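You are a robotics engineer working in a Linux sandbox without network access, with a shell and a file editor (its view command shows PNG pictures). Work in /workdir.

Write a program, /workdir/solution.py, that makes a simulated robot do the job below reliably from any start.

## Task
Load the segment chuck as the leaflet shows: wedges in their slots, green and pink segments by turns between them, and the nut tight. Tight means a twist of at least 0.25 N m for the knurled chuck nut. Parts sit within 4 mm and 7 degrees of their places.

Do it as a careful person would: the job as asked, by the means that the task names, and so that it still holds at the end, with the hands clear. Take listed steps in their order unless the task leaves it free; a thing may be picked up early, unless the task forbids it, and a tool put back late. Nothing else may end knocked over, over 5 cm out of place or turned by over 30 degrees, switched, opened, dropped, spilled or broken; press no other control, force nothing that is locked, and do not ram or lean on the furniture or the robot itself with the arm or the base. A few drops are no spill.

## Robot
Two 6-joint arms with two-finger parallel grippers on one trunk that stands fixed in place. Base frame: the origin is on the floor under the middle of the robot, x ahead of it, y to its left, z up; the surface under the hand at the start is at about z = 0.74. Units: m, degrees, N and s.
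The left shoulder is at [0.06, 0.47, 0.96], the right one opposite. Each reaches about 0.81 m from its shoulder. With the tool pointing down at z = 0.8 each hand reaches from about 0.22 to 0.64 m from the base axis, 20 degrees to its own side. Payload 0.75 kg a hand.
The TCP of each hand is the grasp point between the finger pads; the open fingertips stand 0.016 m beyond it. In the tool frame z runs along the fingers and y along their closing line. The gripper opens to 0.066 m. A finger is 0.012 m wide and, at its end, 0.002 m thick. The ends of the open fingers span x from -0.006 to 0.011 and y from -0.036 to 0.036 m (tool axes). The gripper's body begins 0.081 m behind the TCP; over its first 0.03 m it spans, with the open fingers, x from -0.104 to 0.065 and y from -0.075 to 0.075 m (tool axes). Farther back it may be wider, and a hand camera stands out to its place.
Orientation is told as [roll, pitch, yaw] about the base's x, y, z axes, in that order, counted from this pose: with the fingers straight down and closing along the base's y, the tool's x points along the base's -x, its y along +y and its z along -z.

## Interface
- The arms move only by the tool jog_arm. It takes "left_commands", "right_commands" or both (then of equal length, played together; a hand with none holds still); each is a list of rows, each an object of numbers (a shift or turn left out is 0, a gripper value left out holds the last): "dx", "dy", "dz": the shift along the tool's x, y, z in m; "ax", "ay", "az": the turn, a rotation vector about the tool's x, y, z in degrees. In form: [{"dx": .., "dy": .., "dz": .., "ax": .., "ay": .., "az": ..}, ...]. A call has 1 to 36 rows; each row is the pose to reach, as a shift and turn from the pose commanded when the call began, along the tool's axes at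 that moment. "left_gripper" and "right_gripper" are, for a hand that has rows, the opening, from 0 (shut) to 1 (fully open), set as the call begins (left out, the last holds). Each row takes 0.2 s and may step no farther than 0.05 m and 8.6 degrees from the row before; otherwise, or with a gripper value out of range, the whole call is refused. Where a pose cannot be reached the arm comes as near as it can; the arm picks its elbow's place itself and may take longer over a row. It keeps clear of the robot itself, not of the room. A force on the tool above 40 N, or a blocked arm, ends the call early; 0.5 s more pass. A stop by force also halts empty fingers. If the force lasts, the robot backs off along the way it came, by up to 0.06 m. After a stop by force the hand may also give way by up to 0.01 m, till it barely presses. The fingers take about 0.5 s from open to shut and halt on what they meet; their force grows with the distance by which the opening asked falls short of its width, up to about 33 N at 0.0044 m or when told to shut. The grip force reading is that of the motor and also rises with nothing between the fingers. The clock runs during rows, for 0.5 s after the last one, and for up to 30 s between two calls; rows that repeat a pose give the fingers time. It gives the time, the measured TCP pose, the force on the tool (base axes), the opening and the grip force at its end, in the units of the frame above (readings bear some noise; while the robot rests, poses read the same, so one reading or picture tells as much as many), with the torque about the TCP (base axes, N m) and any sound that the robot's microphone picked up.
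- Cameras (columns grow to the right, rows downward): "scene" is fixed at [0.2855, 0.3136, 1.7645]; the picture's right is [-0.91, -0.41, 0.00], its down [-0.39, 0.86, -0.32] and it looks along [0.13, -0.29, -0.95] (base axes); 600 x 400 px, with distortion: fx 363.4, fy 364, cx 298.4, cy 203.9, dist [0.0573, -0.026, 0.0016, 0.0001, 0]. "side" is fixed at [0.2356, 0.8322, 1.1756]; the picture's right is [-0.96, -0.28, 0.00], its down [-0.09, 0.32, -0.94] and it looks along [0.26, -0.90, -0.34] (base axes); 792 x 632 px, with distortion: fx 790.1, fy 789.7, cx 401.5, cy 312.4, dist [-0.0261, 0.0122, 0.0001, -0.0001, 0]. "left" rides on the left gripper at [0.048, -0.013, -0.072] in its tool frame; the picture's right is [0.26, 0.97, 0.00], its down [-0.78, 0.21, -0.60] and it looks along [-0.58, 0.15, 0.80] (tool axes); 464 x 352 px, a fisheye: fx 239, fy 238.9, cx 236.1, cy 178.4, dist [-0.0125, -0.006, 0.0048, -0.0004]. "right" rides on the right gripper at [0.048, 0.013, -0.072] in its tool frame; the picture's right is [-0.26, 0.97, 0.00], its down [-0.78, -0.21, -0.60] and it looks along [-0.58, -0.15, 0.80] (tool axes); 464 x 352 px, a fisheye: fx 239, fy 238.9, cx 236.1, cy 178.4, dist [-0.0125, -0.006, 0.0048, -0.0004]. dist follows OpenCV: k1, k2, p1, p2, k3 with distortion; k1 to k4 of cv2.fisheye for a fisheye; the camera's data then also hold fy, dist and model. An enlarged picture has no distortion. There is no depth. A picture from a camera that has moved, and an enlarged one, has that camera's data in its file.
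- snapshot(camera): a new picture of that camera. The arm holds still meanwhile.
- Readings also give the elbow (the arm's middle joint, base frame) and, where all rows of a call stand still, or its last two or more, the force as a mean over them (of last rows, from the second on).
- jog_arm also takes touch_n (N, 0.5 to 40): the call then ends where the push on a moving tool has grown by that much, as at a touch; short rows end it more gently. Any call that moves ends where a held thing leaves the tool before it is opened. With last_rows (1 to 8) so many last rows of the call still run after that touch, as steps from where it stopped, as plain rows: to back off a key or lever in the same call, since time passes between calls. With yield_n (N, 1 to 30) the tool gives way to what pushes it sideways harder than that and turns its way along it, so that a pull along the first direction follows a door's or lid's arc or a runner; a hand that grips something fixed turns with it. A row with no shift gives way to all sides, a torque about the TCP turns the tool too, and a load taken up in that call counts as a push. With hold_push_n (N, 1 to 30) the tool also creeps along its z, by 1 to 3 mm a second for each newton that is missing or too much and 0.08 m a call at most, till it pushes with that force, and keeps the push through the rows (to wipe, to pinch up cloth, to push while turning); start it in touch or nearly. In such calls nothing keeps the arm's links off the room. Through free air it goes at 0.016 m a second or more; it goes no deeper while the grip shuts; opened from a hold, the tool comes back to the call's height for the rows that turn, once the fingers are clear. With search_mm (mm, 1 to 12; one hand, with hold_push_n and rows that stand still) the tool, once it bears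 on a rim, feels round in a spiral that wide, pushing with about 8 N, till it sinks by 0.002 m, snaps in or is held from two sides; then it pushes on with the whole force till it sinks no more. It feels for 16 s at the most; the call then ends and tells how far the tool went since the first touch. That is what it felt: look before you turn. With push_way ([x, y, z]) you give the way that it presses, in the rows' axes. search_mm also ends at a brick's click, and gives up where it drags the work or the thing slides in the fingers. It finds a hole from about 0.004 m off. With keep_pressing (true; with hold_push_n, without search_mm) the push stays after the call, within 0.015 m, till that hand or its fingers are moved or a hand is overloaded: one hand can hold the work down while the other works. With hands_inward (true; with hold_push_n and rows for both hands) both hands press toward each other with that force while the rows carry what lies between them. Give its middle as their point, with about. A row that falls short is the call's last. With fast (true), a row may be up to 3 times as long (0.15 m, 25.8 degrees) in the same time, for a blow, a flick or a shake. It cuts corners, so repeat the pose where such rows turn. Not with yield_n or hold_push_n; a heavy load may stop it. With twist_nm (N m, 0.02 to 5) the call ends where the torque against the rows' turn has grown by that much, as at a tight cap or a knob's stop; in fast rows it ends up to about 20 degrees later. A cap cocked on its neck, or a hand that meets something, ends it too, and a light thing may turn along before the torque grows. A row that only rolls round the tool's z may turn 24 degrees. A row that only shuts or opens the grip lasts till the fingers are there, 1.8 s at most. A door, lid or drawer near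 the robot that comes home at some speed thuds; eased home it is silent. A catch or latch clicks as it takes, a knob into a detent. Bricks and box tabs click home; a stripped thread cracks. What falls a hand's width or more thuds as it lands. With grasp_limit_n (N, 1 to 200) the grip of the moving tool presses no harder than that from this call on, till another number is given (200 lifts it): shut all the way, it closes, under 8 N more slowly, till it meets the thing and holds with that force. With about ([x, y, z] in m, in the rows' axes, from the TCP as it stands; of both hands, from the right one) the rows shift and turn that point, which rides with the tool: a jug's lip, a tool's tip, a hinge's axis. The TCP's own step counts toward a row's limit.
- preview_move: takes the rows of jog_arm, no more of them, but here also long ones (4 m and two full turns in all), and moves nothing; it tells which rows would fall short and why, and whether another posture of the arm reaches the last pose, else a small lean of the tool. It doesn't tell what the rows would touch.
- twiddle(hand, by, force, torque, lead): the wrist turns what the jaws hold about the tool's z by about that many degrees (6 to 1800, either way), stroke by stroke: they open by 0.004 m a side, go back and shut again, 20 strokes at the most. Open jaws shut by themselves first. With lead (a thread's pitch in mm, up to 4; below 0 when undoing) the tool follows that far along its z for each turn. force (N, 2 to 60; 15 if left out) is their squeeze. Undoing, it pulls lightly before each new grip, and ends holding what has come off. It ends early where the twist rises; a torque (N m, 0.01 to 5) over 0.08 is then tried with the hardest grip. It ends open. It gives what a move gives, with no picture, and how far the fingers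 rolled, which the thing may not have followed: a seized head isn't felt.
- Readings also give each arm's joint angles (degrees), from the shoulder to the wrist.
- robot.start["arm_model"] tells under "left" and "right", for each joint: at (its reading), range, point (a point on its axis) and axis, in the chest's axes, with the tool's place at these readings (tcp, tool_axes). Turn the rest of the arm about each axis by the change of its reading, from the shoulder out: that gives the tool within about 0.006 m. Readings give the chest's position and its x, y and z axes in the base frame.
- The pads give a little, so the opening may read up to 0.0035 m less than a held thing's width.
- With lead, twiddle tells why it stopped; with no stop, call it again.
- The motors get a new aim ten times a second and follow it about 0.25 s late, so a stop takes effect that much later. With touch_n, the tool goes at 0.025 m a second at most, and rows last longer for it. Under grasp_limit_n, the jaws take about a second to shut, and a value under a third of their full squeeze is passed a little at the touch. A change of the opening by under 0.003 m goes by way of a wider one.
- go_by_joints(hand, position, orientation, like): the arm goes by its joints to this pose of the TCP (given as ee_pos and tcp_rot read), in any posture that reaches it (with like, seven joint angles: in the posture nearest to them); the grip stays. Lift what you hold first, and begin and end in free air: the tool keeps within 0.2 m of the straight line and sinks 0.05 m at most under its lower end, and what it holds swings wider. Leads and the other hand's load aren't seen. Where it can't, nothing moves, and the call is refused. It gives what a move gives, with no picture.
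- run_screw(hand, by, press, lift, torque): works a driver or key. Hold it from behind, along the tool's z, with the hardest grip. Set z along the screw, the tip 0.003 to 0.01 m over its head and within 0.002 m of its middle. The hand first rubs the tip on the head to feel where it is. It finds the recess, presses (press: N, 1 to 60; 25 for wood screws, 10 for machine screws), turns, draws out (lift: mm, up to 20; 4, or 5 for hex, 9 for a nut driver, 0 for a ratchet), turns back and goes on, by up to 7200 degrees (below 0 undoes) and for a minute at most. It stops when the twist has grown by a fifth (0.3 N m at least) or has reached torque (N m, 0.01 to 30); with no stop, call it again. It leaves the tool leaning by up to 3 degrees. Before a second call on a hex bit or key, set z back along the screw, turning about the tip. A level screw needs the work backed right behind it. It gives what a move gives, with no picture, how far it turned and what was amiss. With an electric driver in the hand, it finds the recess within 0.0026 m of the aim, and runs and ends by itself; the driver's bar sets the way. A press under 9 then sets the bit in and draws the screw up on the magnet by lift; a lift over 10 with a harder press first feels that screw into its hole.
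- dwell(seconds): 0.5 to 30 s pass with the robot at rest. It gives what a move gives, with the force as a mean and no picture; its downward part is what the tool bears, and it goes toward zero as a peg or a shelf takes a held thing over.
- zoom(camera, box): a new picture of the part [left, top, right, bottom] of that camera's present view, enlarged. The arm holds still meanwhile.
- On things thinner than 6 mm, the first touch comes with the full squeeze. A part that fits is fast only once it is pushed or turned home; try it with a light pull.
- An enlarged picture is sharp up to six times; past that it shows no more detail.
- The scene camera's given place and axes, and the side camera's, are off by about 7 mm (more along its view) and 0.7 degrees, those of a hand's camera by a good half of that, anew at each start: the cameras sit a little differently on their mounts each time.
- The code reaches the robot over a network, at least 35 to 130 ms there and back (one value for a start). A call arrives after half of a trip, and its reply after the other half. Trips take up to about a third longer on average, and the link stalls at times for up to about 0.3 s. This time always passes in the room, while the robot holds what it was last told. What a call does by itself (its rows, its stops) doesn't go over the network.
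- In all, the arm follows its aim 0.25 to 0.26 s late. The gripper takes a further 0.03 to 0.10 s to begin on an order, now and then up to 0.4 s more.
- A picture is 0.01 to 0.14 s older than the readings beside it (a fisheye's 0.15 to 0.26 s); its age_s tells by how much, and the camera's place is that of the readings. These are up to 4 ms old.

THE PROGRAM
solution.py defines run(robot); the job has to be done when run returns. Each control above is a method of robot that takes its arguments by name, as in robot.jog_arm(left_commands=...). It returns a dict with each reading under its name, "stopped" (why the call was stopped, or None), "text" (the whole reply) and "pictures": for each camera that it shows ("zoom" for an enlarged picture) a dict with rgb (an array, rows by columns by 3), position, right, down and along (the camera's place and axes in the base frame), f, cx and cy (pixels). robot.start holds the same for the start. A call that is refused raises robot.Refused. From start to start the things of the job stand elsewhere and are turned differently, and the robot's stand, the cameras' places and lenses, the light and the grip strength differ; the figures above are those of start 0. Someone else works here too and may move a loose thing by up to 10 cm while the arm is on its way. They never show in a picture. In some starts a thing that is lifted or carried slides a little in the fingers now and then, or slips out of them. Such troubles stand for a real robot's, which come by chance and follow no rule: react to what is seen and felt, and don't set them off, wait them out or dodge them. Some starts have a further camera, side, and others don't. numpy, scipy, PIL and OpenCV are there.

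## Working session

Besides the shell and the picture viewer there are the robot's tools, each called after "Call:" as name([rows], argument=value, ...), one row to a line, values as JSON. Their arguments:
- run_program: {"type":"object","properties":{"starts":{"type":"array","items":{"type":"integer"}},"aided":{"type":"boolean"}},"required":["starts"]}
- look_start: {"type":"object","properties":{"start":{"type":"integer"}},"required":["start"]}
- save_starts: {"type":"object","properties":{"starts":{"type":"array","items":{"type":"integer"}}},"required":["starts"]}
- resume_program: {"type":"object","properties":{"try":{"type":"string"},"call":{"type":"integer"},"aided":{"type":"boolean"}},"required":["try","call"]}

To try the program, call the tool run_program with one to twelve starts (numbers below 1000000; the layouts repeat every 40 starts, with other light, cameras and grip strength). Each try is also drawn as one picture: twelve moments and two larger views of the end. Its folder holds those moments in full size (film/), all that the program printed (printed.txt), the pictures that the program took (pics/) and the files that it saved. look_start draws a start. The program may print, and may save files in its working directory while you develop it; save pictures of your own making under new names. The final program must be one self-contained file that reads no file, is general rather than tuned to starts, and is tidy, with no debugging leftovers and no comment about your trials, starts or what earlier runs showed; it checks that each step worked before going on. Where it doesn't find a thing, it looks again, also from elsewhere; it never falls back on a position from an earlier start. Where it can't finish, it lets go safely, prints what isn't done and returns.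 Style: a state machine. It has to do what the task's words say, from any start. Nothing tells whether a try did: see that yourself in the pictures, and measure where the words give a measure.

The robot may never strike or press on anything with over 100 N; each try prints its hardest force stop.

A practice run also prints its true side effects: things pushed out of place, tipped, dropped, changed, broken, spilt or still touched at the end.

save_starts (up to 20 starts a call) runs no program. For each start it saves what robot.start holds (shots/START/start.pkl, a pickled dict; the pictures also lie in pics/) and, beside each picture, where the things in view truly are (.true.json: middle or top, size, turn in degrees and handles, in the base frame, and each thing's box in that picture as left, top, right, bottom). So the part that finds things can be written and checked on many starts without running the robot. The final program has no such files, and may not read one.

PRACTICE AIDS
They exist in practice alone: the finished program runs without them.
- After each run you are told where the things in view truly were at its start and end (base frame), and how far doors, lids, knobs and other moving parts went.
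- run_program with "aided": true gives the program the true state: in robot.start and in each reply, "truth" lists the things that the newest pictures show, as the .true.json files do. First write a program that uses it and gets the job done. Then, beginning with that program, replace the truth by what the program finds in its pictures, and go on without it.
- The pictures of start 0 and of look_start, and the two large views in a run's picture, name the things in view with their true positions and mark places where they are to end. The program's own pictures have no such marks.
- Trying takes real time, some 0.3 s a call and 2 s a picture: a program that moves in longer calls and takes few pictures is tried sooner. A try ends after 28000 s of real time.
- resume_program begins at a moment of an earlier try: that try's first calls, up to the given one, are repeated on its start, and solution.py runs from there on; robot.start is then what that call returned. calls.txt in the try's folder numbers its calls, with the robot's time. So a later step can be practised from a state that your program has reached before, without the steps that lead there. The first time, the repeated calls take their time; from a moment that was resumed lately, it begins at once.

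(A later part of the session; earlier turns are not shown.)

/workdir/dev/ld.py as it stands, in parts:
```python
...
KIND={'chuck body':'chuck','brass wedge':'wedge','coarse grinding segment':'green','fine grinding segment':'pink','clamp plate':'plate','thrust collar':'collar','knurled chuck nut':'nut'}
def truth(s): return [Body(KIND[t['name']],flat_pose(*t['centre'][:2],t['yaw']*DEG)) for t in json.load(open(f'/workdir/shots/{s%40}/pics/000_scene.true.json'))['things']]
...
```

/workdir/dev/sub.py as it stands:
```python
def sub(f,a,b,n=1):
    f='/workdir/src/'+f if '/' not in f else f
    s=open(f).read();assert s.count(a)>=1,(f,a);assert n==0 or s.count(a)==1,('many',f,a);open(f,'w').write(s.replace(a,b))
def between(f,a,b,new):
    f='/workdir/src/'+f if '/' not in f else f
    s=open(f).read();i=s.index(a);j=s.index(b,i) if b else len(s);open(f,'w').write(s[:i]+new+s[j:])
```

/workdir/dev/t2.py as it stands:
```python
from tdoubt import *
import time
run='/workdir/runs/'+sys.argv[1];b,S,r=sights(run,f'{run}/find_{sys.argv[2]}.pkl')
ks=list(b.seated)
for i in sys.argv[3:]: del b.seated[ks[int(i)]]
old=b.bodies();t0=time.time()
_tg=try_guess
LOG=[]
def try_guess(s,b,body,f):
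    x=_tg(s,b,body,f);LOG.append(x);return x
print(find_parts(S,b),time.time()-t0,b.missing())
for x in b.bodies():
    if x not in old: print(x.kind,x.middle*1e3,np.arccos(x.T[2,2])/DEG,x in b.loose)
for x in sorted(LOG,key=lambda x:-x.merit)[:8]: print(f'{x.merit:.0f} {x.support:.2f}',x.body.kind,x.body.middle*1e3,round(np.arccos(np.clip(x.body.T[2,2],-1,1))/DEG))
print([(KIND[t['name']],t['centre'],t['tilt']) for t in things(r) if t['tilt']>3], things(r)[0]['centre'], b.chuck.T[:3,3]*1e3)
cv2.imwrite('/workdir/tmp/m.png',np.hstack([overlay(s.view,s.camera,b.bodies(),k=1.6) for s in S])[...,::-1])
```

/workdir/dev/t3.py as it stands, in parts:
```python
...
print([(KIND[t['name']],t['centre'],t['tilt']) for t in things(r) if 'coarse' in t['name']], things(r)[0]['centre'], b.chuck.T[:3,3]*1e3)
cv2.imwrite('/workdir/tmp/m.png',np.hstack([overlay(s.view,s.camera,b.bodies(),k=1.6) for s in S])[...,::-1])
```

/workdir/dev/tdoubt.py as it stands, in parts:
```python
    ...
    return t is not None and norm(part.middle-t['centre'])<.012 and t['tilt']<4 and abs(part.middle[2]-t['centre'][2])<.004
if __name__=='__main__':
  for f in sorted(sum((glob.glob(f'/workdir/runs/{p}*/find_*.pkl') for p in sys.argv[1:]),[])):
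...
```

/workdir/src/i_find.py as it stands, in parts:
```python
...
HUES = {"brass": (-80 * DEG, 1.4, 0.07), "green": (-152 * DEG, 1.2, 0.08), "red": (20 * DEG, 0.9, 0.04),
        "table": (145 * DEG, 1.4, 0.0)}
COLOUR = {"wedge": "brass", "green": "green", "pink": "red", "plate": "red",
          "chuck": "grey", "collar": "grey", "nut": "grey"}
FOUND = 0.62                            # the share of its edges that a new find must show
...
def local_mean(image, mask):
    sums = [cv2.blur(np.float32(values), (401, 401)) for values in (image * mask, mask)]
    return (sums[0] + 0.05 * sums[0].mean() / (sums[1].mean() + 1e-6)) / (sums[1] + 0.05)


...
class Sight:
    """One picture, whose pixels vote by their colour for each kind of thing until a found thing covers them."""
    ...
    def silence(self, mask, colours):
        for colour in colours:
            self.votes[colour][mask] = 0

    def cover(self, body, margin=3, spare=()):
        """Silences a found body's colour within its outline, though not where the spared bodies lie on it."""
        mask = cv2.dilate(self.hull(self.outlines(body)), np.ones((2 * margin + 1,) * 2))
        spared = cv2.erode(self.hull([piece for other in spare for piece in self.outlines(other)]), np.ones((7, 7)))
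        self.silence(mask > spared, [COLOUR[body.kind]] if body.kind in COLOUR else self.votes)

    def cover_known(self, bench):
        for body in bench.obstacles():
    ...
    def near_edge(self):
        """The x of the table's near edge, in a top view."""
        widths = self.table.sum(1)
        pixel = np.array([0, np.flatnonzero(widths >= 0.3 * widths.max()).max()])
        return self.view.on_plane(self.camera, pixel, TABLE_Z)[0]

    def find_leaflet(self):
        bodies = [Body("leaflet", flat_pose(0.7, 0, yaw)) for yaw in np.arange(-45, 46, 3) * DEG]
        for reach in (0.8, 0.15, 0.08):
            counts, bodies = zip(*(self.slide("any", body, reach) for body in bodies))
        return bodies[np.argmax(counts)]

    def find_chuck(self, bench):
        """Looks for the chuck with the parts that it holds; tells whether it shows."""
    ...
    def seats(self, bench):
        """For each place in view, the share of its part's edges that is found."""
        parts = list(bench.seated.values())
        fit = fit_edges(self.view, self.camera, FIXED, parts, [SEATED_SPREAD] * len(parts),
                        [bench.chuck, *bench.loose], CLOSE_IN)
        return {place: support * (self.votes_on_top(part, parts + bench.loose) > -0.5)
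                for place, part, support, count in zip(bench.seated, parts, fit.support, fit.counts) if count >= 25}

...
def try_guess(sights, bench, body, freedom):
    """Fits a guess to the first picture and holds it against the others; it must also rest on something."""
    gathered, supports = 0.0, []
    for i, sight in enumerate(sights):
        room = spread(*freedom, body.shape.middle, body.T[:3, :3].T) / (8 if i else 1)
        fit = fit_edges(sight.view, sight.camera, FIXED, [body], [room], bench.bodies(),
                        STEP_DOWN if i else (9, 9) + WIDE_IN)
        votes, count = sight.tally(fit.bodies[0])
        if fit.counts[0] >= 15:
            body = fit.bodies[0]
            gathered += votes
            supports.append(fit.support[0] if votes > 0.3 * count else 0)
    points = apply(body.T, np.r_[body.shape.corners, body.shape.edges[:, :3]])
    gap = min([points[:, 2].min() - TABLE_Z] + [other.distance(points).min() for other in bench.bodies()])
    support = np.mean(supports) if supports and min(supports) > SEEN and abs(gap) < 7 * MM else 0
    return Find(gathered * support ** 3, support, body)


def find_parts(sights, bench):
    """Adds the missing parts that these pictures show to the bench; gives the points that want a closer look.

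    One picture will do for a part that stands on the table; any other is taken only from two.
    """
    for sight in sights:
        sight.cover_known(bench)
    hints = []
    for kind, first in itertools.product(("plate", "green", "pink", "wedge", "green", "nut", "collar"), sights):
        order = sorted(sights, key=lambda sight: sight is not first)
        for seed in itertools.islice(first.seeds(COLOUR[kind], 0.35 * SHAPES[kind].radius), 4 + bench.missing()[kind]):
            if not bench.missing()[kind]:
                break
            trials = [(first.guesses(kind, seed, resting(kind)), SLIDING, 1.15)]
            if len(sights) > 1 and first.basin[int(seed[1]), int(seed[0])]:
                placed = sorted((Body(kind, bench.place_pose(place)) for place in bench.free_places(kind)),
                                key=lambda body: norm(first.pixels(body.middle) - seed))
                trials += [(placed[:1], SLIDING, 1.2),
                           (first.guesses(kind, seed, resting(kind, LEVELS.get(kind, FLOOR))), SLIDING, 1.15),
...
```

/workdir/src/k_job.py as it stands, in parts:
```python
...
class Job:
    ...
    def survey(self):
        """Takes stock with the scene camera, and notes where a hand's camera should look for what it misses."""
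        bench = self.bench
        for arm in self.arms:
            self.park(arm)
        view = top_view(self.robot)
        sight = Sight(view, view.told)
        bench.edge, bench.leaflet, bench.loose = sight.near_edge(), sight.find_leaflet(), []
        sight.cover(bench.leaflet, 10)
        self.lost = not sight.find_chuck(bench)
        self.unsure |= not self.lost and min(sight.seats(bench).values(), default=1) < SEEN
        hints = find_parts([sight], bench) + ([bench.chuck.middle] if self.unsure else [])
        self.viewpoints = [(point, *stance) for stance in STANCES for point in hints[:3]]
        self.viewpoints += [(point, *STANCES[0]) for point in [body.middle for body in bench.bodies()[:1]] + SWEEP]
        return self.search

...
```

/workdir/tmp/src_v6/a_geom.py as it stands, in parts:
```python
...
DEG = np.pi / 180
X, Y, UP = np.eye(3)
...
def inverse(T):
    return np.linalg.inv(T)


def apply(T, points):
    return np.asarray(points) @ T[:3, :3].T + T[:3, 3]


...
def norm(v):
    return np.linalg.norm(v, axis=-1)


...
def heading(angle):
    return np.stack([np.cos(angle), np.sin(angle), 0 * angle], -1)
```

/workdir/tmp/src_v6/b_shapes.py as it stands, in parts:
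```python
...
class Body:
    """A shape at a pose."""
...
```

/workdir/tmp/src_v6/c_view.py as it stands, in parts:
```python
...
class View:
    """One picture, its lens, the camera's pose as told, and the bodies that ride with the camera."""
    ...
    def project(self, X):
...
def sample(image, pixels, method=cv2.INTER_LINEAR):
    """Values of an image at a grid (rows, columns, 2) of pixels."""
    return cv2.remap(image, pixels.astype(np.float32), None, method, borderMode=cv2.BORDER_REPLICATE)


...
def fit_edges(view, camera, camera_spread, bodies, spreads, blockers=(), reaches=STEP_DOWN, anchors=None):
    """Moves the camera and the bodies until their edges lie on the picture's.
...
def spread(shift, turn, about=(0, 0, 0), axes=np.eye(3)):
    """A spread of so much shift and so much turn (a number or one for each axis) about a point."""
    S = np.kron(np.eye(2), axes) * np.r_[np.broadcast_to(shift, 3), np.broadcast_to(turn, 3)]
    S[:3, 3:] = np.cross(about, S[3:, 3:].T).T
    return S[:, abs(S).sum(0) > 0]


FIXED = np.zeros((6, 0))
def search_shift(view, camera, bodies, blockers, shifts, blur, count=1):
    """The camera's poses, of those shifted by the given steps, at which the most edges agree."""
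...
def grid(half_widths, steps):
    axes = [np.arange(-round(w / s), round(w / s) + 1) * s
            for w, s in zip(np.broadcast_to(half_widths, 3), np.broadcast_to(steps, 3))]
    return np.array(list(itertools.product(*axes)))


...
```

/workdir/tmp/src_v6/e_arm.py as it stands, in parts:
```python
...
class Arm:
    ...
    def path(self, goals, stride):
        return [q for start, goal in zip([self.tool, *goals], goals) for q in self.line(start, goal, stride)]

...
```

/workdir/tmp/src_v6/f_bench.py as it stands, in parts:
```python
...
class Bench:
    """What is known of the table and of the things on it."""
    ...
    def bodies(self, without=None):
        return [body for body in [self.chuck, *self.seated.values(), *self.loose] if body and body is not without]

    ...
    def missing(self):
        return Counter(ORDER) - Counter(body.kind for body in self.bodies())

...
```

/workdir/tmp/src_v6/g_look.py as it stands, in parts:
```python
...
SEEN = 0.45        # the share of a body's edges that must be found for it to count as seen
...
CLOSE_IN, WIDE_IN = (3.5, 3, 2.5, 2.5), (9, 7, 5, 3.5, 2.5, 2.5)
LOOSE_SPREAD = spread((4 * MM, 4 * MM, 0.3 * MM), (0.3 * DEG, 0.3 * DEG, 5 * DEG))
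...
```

Call:
resume_program(try="018_start218", call=281, aided=true)

```text
start 218: the program ran to its end; ended at 428 s after 20 calls; force stops 0; side effects: none; picture: runs/025_start218/film.png
truly, at the start (base frame, m): chuck body middle [0.495, 0.025, 0.787], turned -84.0 degrees; brass wedge middle [0.631, -0.154, 0.755], turned -6.0 degrees; coarse grinding segment middle [0.618, 0.187, 0.782], turned 178.0 degrees; brass wedge middle [0.621, -0.258, 0.755], turned -61.0 degrees; fine grinding segment middle [0.568, 0.198, 0.782], turned -168.0 degrees; brass wedge middle [0.74, -0.299, 0.755], turned -36.0 degrees; coarse grinding segment middle [0.612, 0.309, 0.782], turned -165.0 degrees; brass wedge middle [0.472, -0.202, 0.755], turned -21.0 degrees; fine grinding segment middle [0.514, 0.302, 0.782], turned 179.0 degrees; brass wedge middle [0.397, -0.158, 0.755], turned -19.0 degrees; coarse grinding segment middle [0.64, 0.403, 0.782], turned -39.0 degrees; brass wedge middle [0.506, -0.371, 0.755], turned 131.0 degrees; fine grinding segment middle [0.544, 0.41, 0.782], turned 159.0 degrees; clamp plate middle [0.4, 0.308, 0.753], turned 139.0 degrees; thrust collar middle [0.365, -0.229, 0.744], turned 166.0 degrees; knurled chuck nut middle [0.495, -0.279, 0.749], turned 75.0 degrees
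truly, at the end (base frame, m): chuck body middle [0.389, -0.026, 0.787], turned -85.0 degrees; brass wedge middle [0.385, 0.038, 0.771], turned 94.0 degrees; coarse grinding segment middle [0.618, 0.187, 0.782], turned 178.0 degrees; brass wedge middle [0.448, -0.053, 0.771], turned -25.0 degrees; fine grinding segment middle [0.568, 0.198, 0.782], turned -168.0 degrees; brass wedge middle [0.748, -0.271, 0.75], turned -15.0 degrees; coarse grinding segment middle [0.612, 0.309, 0.782], turned -165.0 degrees; brass wedge middle [0.338, -0.062, 0.771], turned -145.0 degrees; fine grinding segment middle [0.514, 0.302, 0.782], turned 179.0 degrees; brass wedge middle [0.395, -0.089, 0.771], turned -85.0 degrees; coarse grinding segment middle [0.64, 0.403, 0.782], turned -39.0 degrees; brass wedge middle [0.332, 0.002, 0.771], turned 154.0 degrees; fine grinding segment middle [0.544, 0.41, 0.782], turned 159.0 degrees; clamp plate middle [0.4, 0.308, 0.753], turned 139.0 degrees; thrust collar middle [0.365, -0.229, 0.744], turned 166.0 degrees; knurled chuck nut middle [0.495, -0.279, 0.749], turned 75.0 degrees
Not done: 1 wedge not in place, 3 green not in place, 3 pink not in place, 1 plate not in place, 1 collar not in place, 1 nut not in place, nut not tight
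END --p--- [1.6 1. ] BAD green:243mm/113 pink:213mm/127 wedge:372mm/91 green:326mm/130
```

```bash
cd /workdir; grep -v "^    mv\|truth" runs/025_start218/out.txt | cut -c1-200
```

```text
  seated ('slot', 5) [ 0.9  0.3  0.6 -1.1 -0.8  0.7]
== plan t=0 c281 
== survey t=0 c281 
  found 9 [] missing {'wedge': 1} hints [[0.76, -0.27]] unsure True lost False chuck [0.397, -0.027] edge 0.305 1.5s
== search t=402.6 c291 
  look 1 c293 r  cam [ 0.1 -0.4  0.6 -0.1 -0.1 -0.1] nu0.85/110 0.1s
  look 2 c295 r  cam [ 0.2 -1.   1.2 -0.1 -0.3 -0.2] nu0.92/129 0.1s
  found 1 [('wedge', [0.759, -0.272, 0.75], 90, True)] missing {} hints [] unsure True lost False chuck [0.397, -0.027] edge 0.305 0.2s
== search t=414.1 c295 
  look 3 c297 r  cam [-0.4 -0.7 -1.1 -0.2 -0.1  0.1] ch0.79/592 we0.89/90 we0.85/74 we0.85/102 we0.82/50 we0.87/93 co0.92/130 0.2s
  look 4 c299 r  cam [ 0.2 -0.6 -0.8 -0.1 -0.   0. ] ch0.78/591 we0.93/63 we0.91/62 we0.89/99 we0.90/76 we0.82/102 nu0.90/33 0.2s
  found 0 [] missing {} hints [] unsure True lost False chuck [0.397, -0.027] edge 0.305 0.1s
== search t=422.1 c299 
Not done: 1 wedge not in place, 3 green not in place, 3 pink not in place, 1 plate not in place, 1 collar not in place, 1 nut not in place, nut not tight
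END --p--- [1.6 1. ] BAD green:243mm/113 pink:213mm/127 wedge:372mm/91 green:326mm/130
```

View /workdir/runs/023_start259/find_011.jpg

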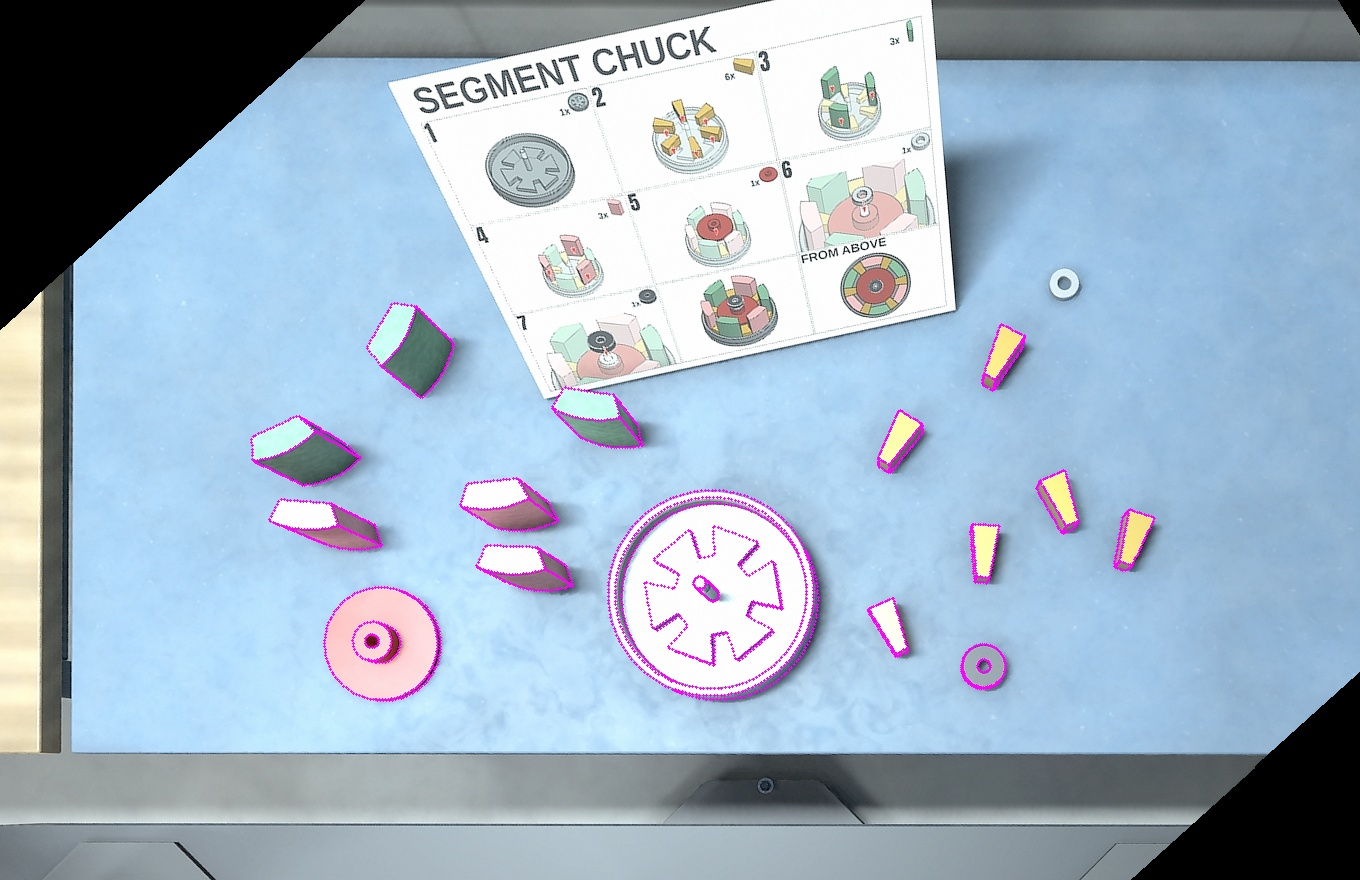

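```bash
cd /workdir/dev; cat > tcol.py <<'E'
from tdoubt import *
def feats(view):
    rgb = cv2.GaussianBlur(view.rgb.astype(np.float32), (0, 0), 1.0)
    red, green, blue = np.log(rgb + 6).transpose(2, 0, 1)
    glare = np.clip(rgb.max(-1) / 40 - 5, 0, 1)
    hue,nar,least=HUES['table']
    along = (red - green + 1j * (blue - green)) * np.complex64(np.exp(-1j * hue))
    cloth=(along.real - nar * abs(along.imag)) * (1 + glare) - least
    plain = cloth > 0.6 * np.percentile(cloth, 85)
    return cloth/np.maximum(local_mean(cloth,plain),.05),green-local_mean(green,plain)
TOPS=sorted(glob.glob('/workdir/runs/01[78]*/top_011.pkl')+glob.glob('/workdir/runs/023*/top_011.pkl'))
if __name__=='__main__':
  crops=[]
  for f in TOPS:
    P,T=pickle.load(open(f,'rb'));V=View(P);T=T['things'] if isinstance(T,dict) else T
    B=truth(int(f.split('start')[1].split('/')[0]))
    c=search_shift(V,V.told,B,[],grid((.03,.03,0),.002),2.)[0];cam=fit_edges(V,c,spread(.01,DEG),B,[FIXED]*len(B),reaches=WIDE_IN).camera
    co=[b for b in B if b.kind=='collar'][0];fit=fit_edges(V,cam,FIXED,[co],[LOOSE_SPREAD],reaches=WIDE_IN);co=fit.bodies[0]
    px=V.project(apply(inverse(cam)@co.T,heading(np.arange(12)*.52)*.0108+UP*.009))
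    r,l=feats(V);S=Sight(V,V.told);u,v=px.mean(0).astype(int)
    print(f[14:26],f'sup {fit.support[0]:.2f} ratio {sample(r,px[None]).mean():.2f} light {sample(l,px[None]).mean():.2f} vote {sample(S.votes["grey"],px[None]).mean():.2f}')
    crops.append(np.vstack([V.rgb[v-40:v+40,u-40:u+40],np.repeat(((S.votes['grey'][v-40:v+40,u-40:u+40]+1)*127).astype(np.uint8)[...,None],3,2)]))
  n=len(crops)//2;cv2.imwrite('/workdir/tmp/m.png',np.vstack([np.hstack(crops[:n]),np.hstack(crops[n:2*n]),cv2.resize(cv2.imread('/workdir/runs/023_start259/find_075.jpg')[...,::-1],(80*n,30*n))])[...,::-1])
E
python3 tcol.py | sort -k9 -n | head -12
```

```text
017_start154 sup 0.86 ratio -2.52 light 0.70 vote -0.11
023_start252 sup 0.85 ratio -0.34 light 0.79 vote 0.06
017_start146 sup 0.87 ratio 0.00 light 0.67 vote 0.33
018_start202 sup 0.88 ratio -0.15 light 0.54 vote 0.50
023_start260 sup 0.91 ratio -0.05 light 0.24 vote 0.97
017_start156 sup 0.92 ratio -0.01 light 0.76 vote 0.98
018_start218 sup 0.92 ratio -0.26 light 0.69 vote 0.99
023_start247 sup 0.84 ratio 0.22 light 0.83 vote 0.99
023_start270 sup 0.86 ratio -1.12 light 0.67 vote 0.99
017_start123 sup 0.87 ratio 0.14 light 0.69 vote 1.00
017_start128 sup 0.92 ratio 0.09 light 0.42 vote 1.00
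017_start131 sup 0.92 ratio -0.00 light 0.43 vote 1.00
```

View /workdir/tmp/m.png

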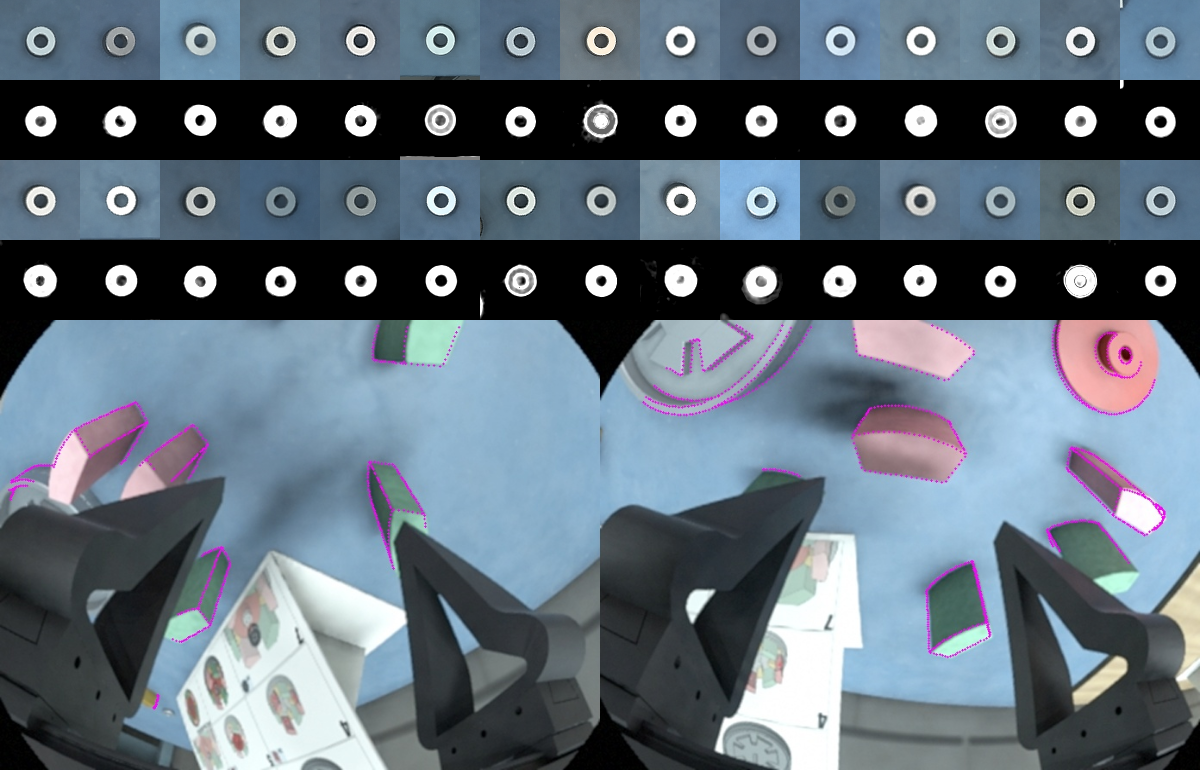

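```bash
cd /workdir/dev; python3 - <<'E'
from sub import *
sub('i_find.py','''        self.silence(mask > spared, [COLOUR[body.kind]] if body.kind in COLOUR else self.votes)
''','''        self.silence(mask > spared, [COLOUR[body.kind]] if body.kind in COLOUR else self.votes)
        self.votes["grey"] = np.minimum(self.votes["grey"], 1 - mask / 2)   # a glaring face passes for grey
''')
sub('i_find.py',"    gathered, supports = 0.0, []\n","    gathered, edges, supports = 0.0, 0, []\n")
sub('i_find.py',"            gathered += votes\n","            gathered, edges = gathered + votes, edges + fit.counts[0]\n")
sub('i_find.py',"np.mean(supports) if supports and min(supports)","np.mean(supports) if edges >= 40 and min(supports)")
sub('i_find.py',"radius), 4 + bench.missing()[kind]):","radius), 6 + bench.missing()[kind]):")
E
cat > ttop.py <<'E'
from tdoubt import *
import time
n=0
for f in sorted(sum((glob.glob(f'/workdir/runs/{p}*/top_*.pkl') for p in sys.argv[1:]),[])):
    c=int(f.split('top_')[1][:-4]);run=os.path.dirname(f)
    if c>600: continue
    S=[s for s in glob.glob(run+'/states/*_survey.pkl') if int(s.split('/')[-1].split('_')[0])<c];s=max(S,key=lambda s:int(s.split('/')[-1].split('_')[0]))
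    d=pickle.load(open(s,'rb'));b=Bench();bd=lambda x:x and Body(x[0],x[1].copy());b.chuck=bd(d['chuck']);b.seated={k:bd(x) for k,x in d['seated'].items()}
    P,T=pickle.load(open(f,'rb'));V=View(P);T=T and (T['things'] if isinstance(T,dict) else T)
    sight=Sight(V,V.told);b.edge,b.leaflet=sight.near_edge(),sight.find_leaflet();sight.cover(b.leaflet,10)
    ok=sight.find_chuck(b);low=min(sight.seats(b).values(),default=1);h=find_parts([sight],b);n+=1
    false=[x.kind for x in b.loose if T and min(norm(x.middle-t['centre']) for t in T if KIND[t['name']]==x.kind)>.045]
    odd=Counter(KIND[t['name']] for t in T if t['tilt']>3) if T else {}
    if not ok or low<.6 or b.missing()!=odd or false: print(f[14:-4],ok,f'{low:.2f}',len(b.seated),dict(b.missing()),'odd',dict(odd),'false',false,len(h),flush=True)
print(n)
E
(timeout 560 python3 ttop.py 023 017 > ../tmp/a.txt 2>&1 &  timeout 560 python3 ttop.py 018 > ../tmp/b.txt 2>&1; wait); cat ../tmp/a.txt; cut -c1-140 ../tmp/b.txt | head -30
```

```text
017_start123/top_011 True 1.00 0 {'pink': 2} odd {} false [] 2
017_start123/top_067 True 1.00 0 {'pink': 2} odd {} false [] 2
017_start138/top_476 True 0.28 5 {'wedge': 1} odd {'wedge': 2} false [] 3
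017_start142/top_306 True 0.00 9 {'pink': 2} odd {'pink': 2, 'green': 1} false [] 2
017_start142/top_534 True 0.79 12 {} odd {'pink': 2, 'green': 1} false [] 0
023_start244/top_338 True 0.81 9 {'pink': 2} odd {'pink': 1} false [] 2
89
018_start200/top_287 True 0.47 5 {'wedge': 1} odd {'wedge': 1} false [] 1
018_start200/top_348 True 0.46 7 {} odd {'wedge': 1} false [] 0
018_start200/top_439 True 0.61 8 {'green': 1} odd {'wedge': 1, 'green': 1} false [] 1
018_start201/top_378 True 0.34 11 {'pink': 1} odd {'pink': 1} false [] 1
018_start201/top_404 True 0.78 10 {'wedge': 1, 'pink': 1} odd {'pink': 1} false [] 1
018_start201/top_422 True 0.80 10 {'wedge': 1, 'pink': 1} odd {'pink': 1} false [] 1
018_start201/top_444 True 0.78 10 {'wedge': 1, 'pink': 1} odd {'pink': 1} false [] 1
018_start201/top_467 True 0.80 10 {'wedge': 1, 'pink': 1} odd {'pink': 1} false [] 1
018_start201/top_485 True 0.80 10 {'wedge': 1, 'pink': 1} odd {'pink': 1} false [] 1
018_start201/top_503 True 0.80 10 {'wedge': 1, 'pink': 1} odd {'pink': 1} false [] 1
018_start201/top_521 True 0.80 10 {'wedge': 1, 'pink': 1} odd {'pink': 1} false [] 1
018_start201/top_539 True 0.80 10 {'wedge': 1, 'pink': 1} odd {'pink': 1} false [] 1
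018_start201/top_557 True 0.78 10 {'wedge': 1, 'pink': 1} odd {'pink': 1} false [] 1
018_start202/top_325 True 0.32 8 {'green': 1} odd {'green': 1} false [] 2
018_start209/top_501 True 0.80 12 {} odd {'pink': 1} false [] 0
018_start209/top_531 True 0.21 12 {'plate': 1} odd {'pink': 2, 'plate': 1} false [] 1
018_start209/top_576 True 0.24 10 {'wedge': 1, 'green': 1, 'plate': 1} odd {'pink': 3, 'plate': 1} false [] 1
76
```

```bash
cd /workdir/dev; python3 - <<'E'
from sub import *
sub('k_job.py',"min(sight.seats(bench).values(), default=1) < SEEN","min(sight.seats(bench).values(), default=1) < FOUND")
E
python3 t2.py 018_start200 291 3 | head -3; python3 t2.py 018_start203 366 | head -3;  python3 t2.py 023_start259 075 | head -3; python3 build.py lim
```

```text
[] 2.9254629611968994 Counter()
wedge [337.41  55.72 771.37] 0.15328283262079498 False
wedge [392.62  38.39 779.17] 69.07648219622773 True
[] 1.6477718353271484 Counter()
green [ 480.17 -120.5   753.37] 89.59354656516959 True
[('green', [0.486, -0.095, 0.753], 90)] [0.388, -0.003, 0.787] [381.81 -28.36 740.  ]
[array([0.47, 0.41, 0.77])] 0.05185437202453613 Counter({'collar': 1})
[] [0.4, -0.047, 0.787] [400.61 -37.65 740.  ]
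2354 lines
```

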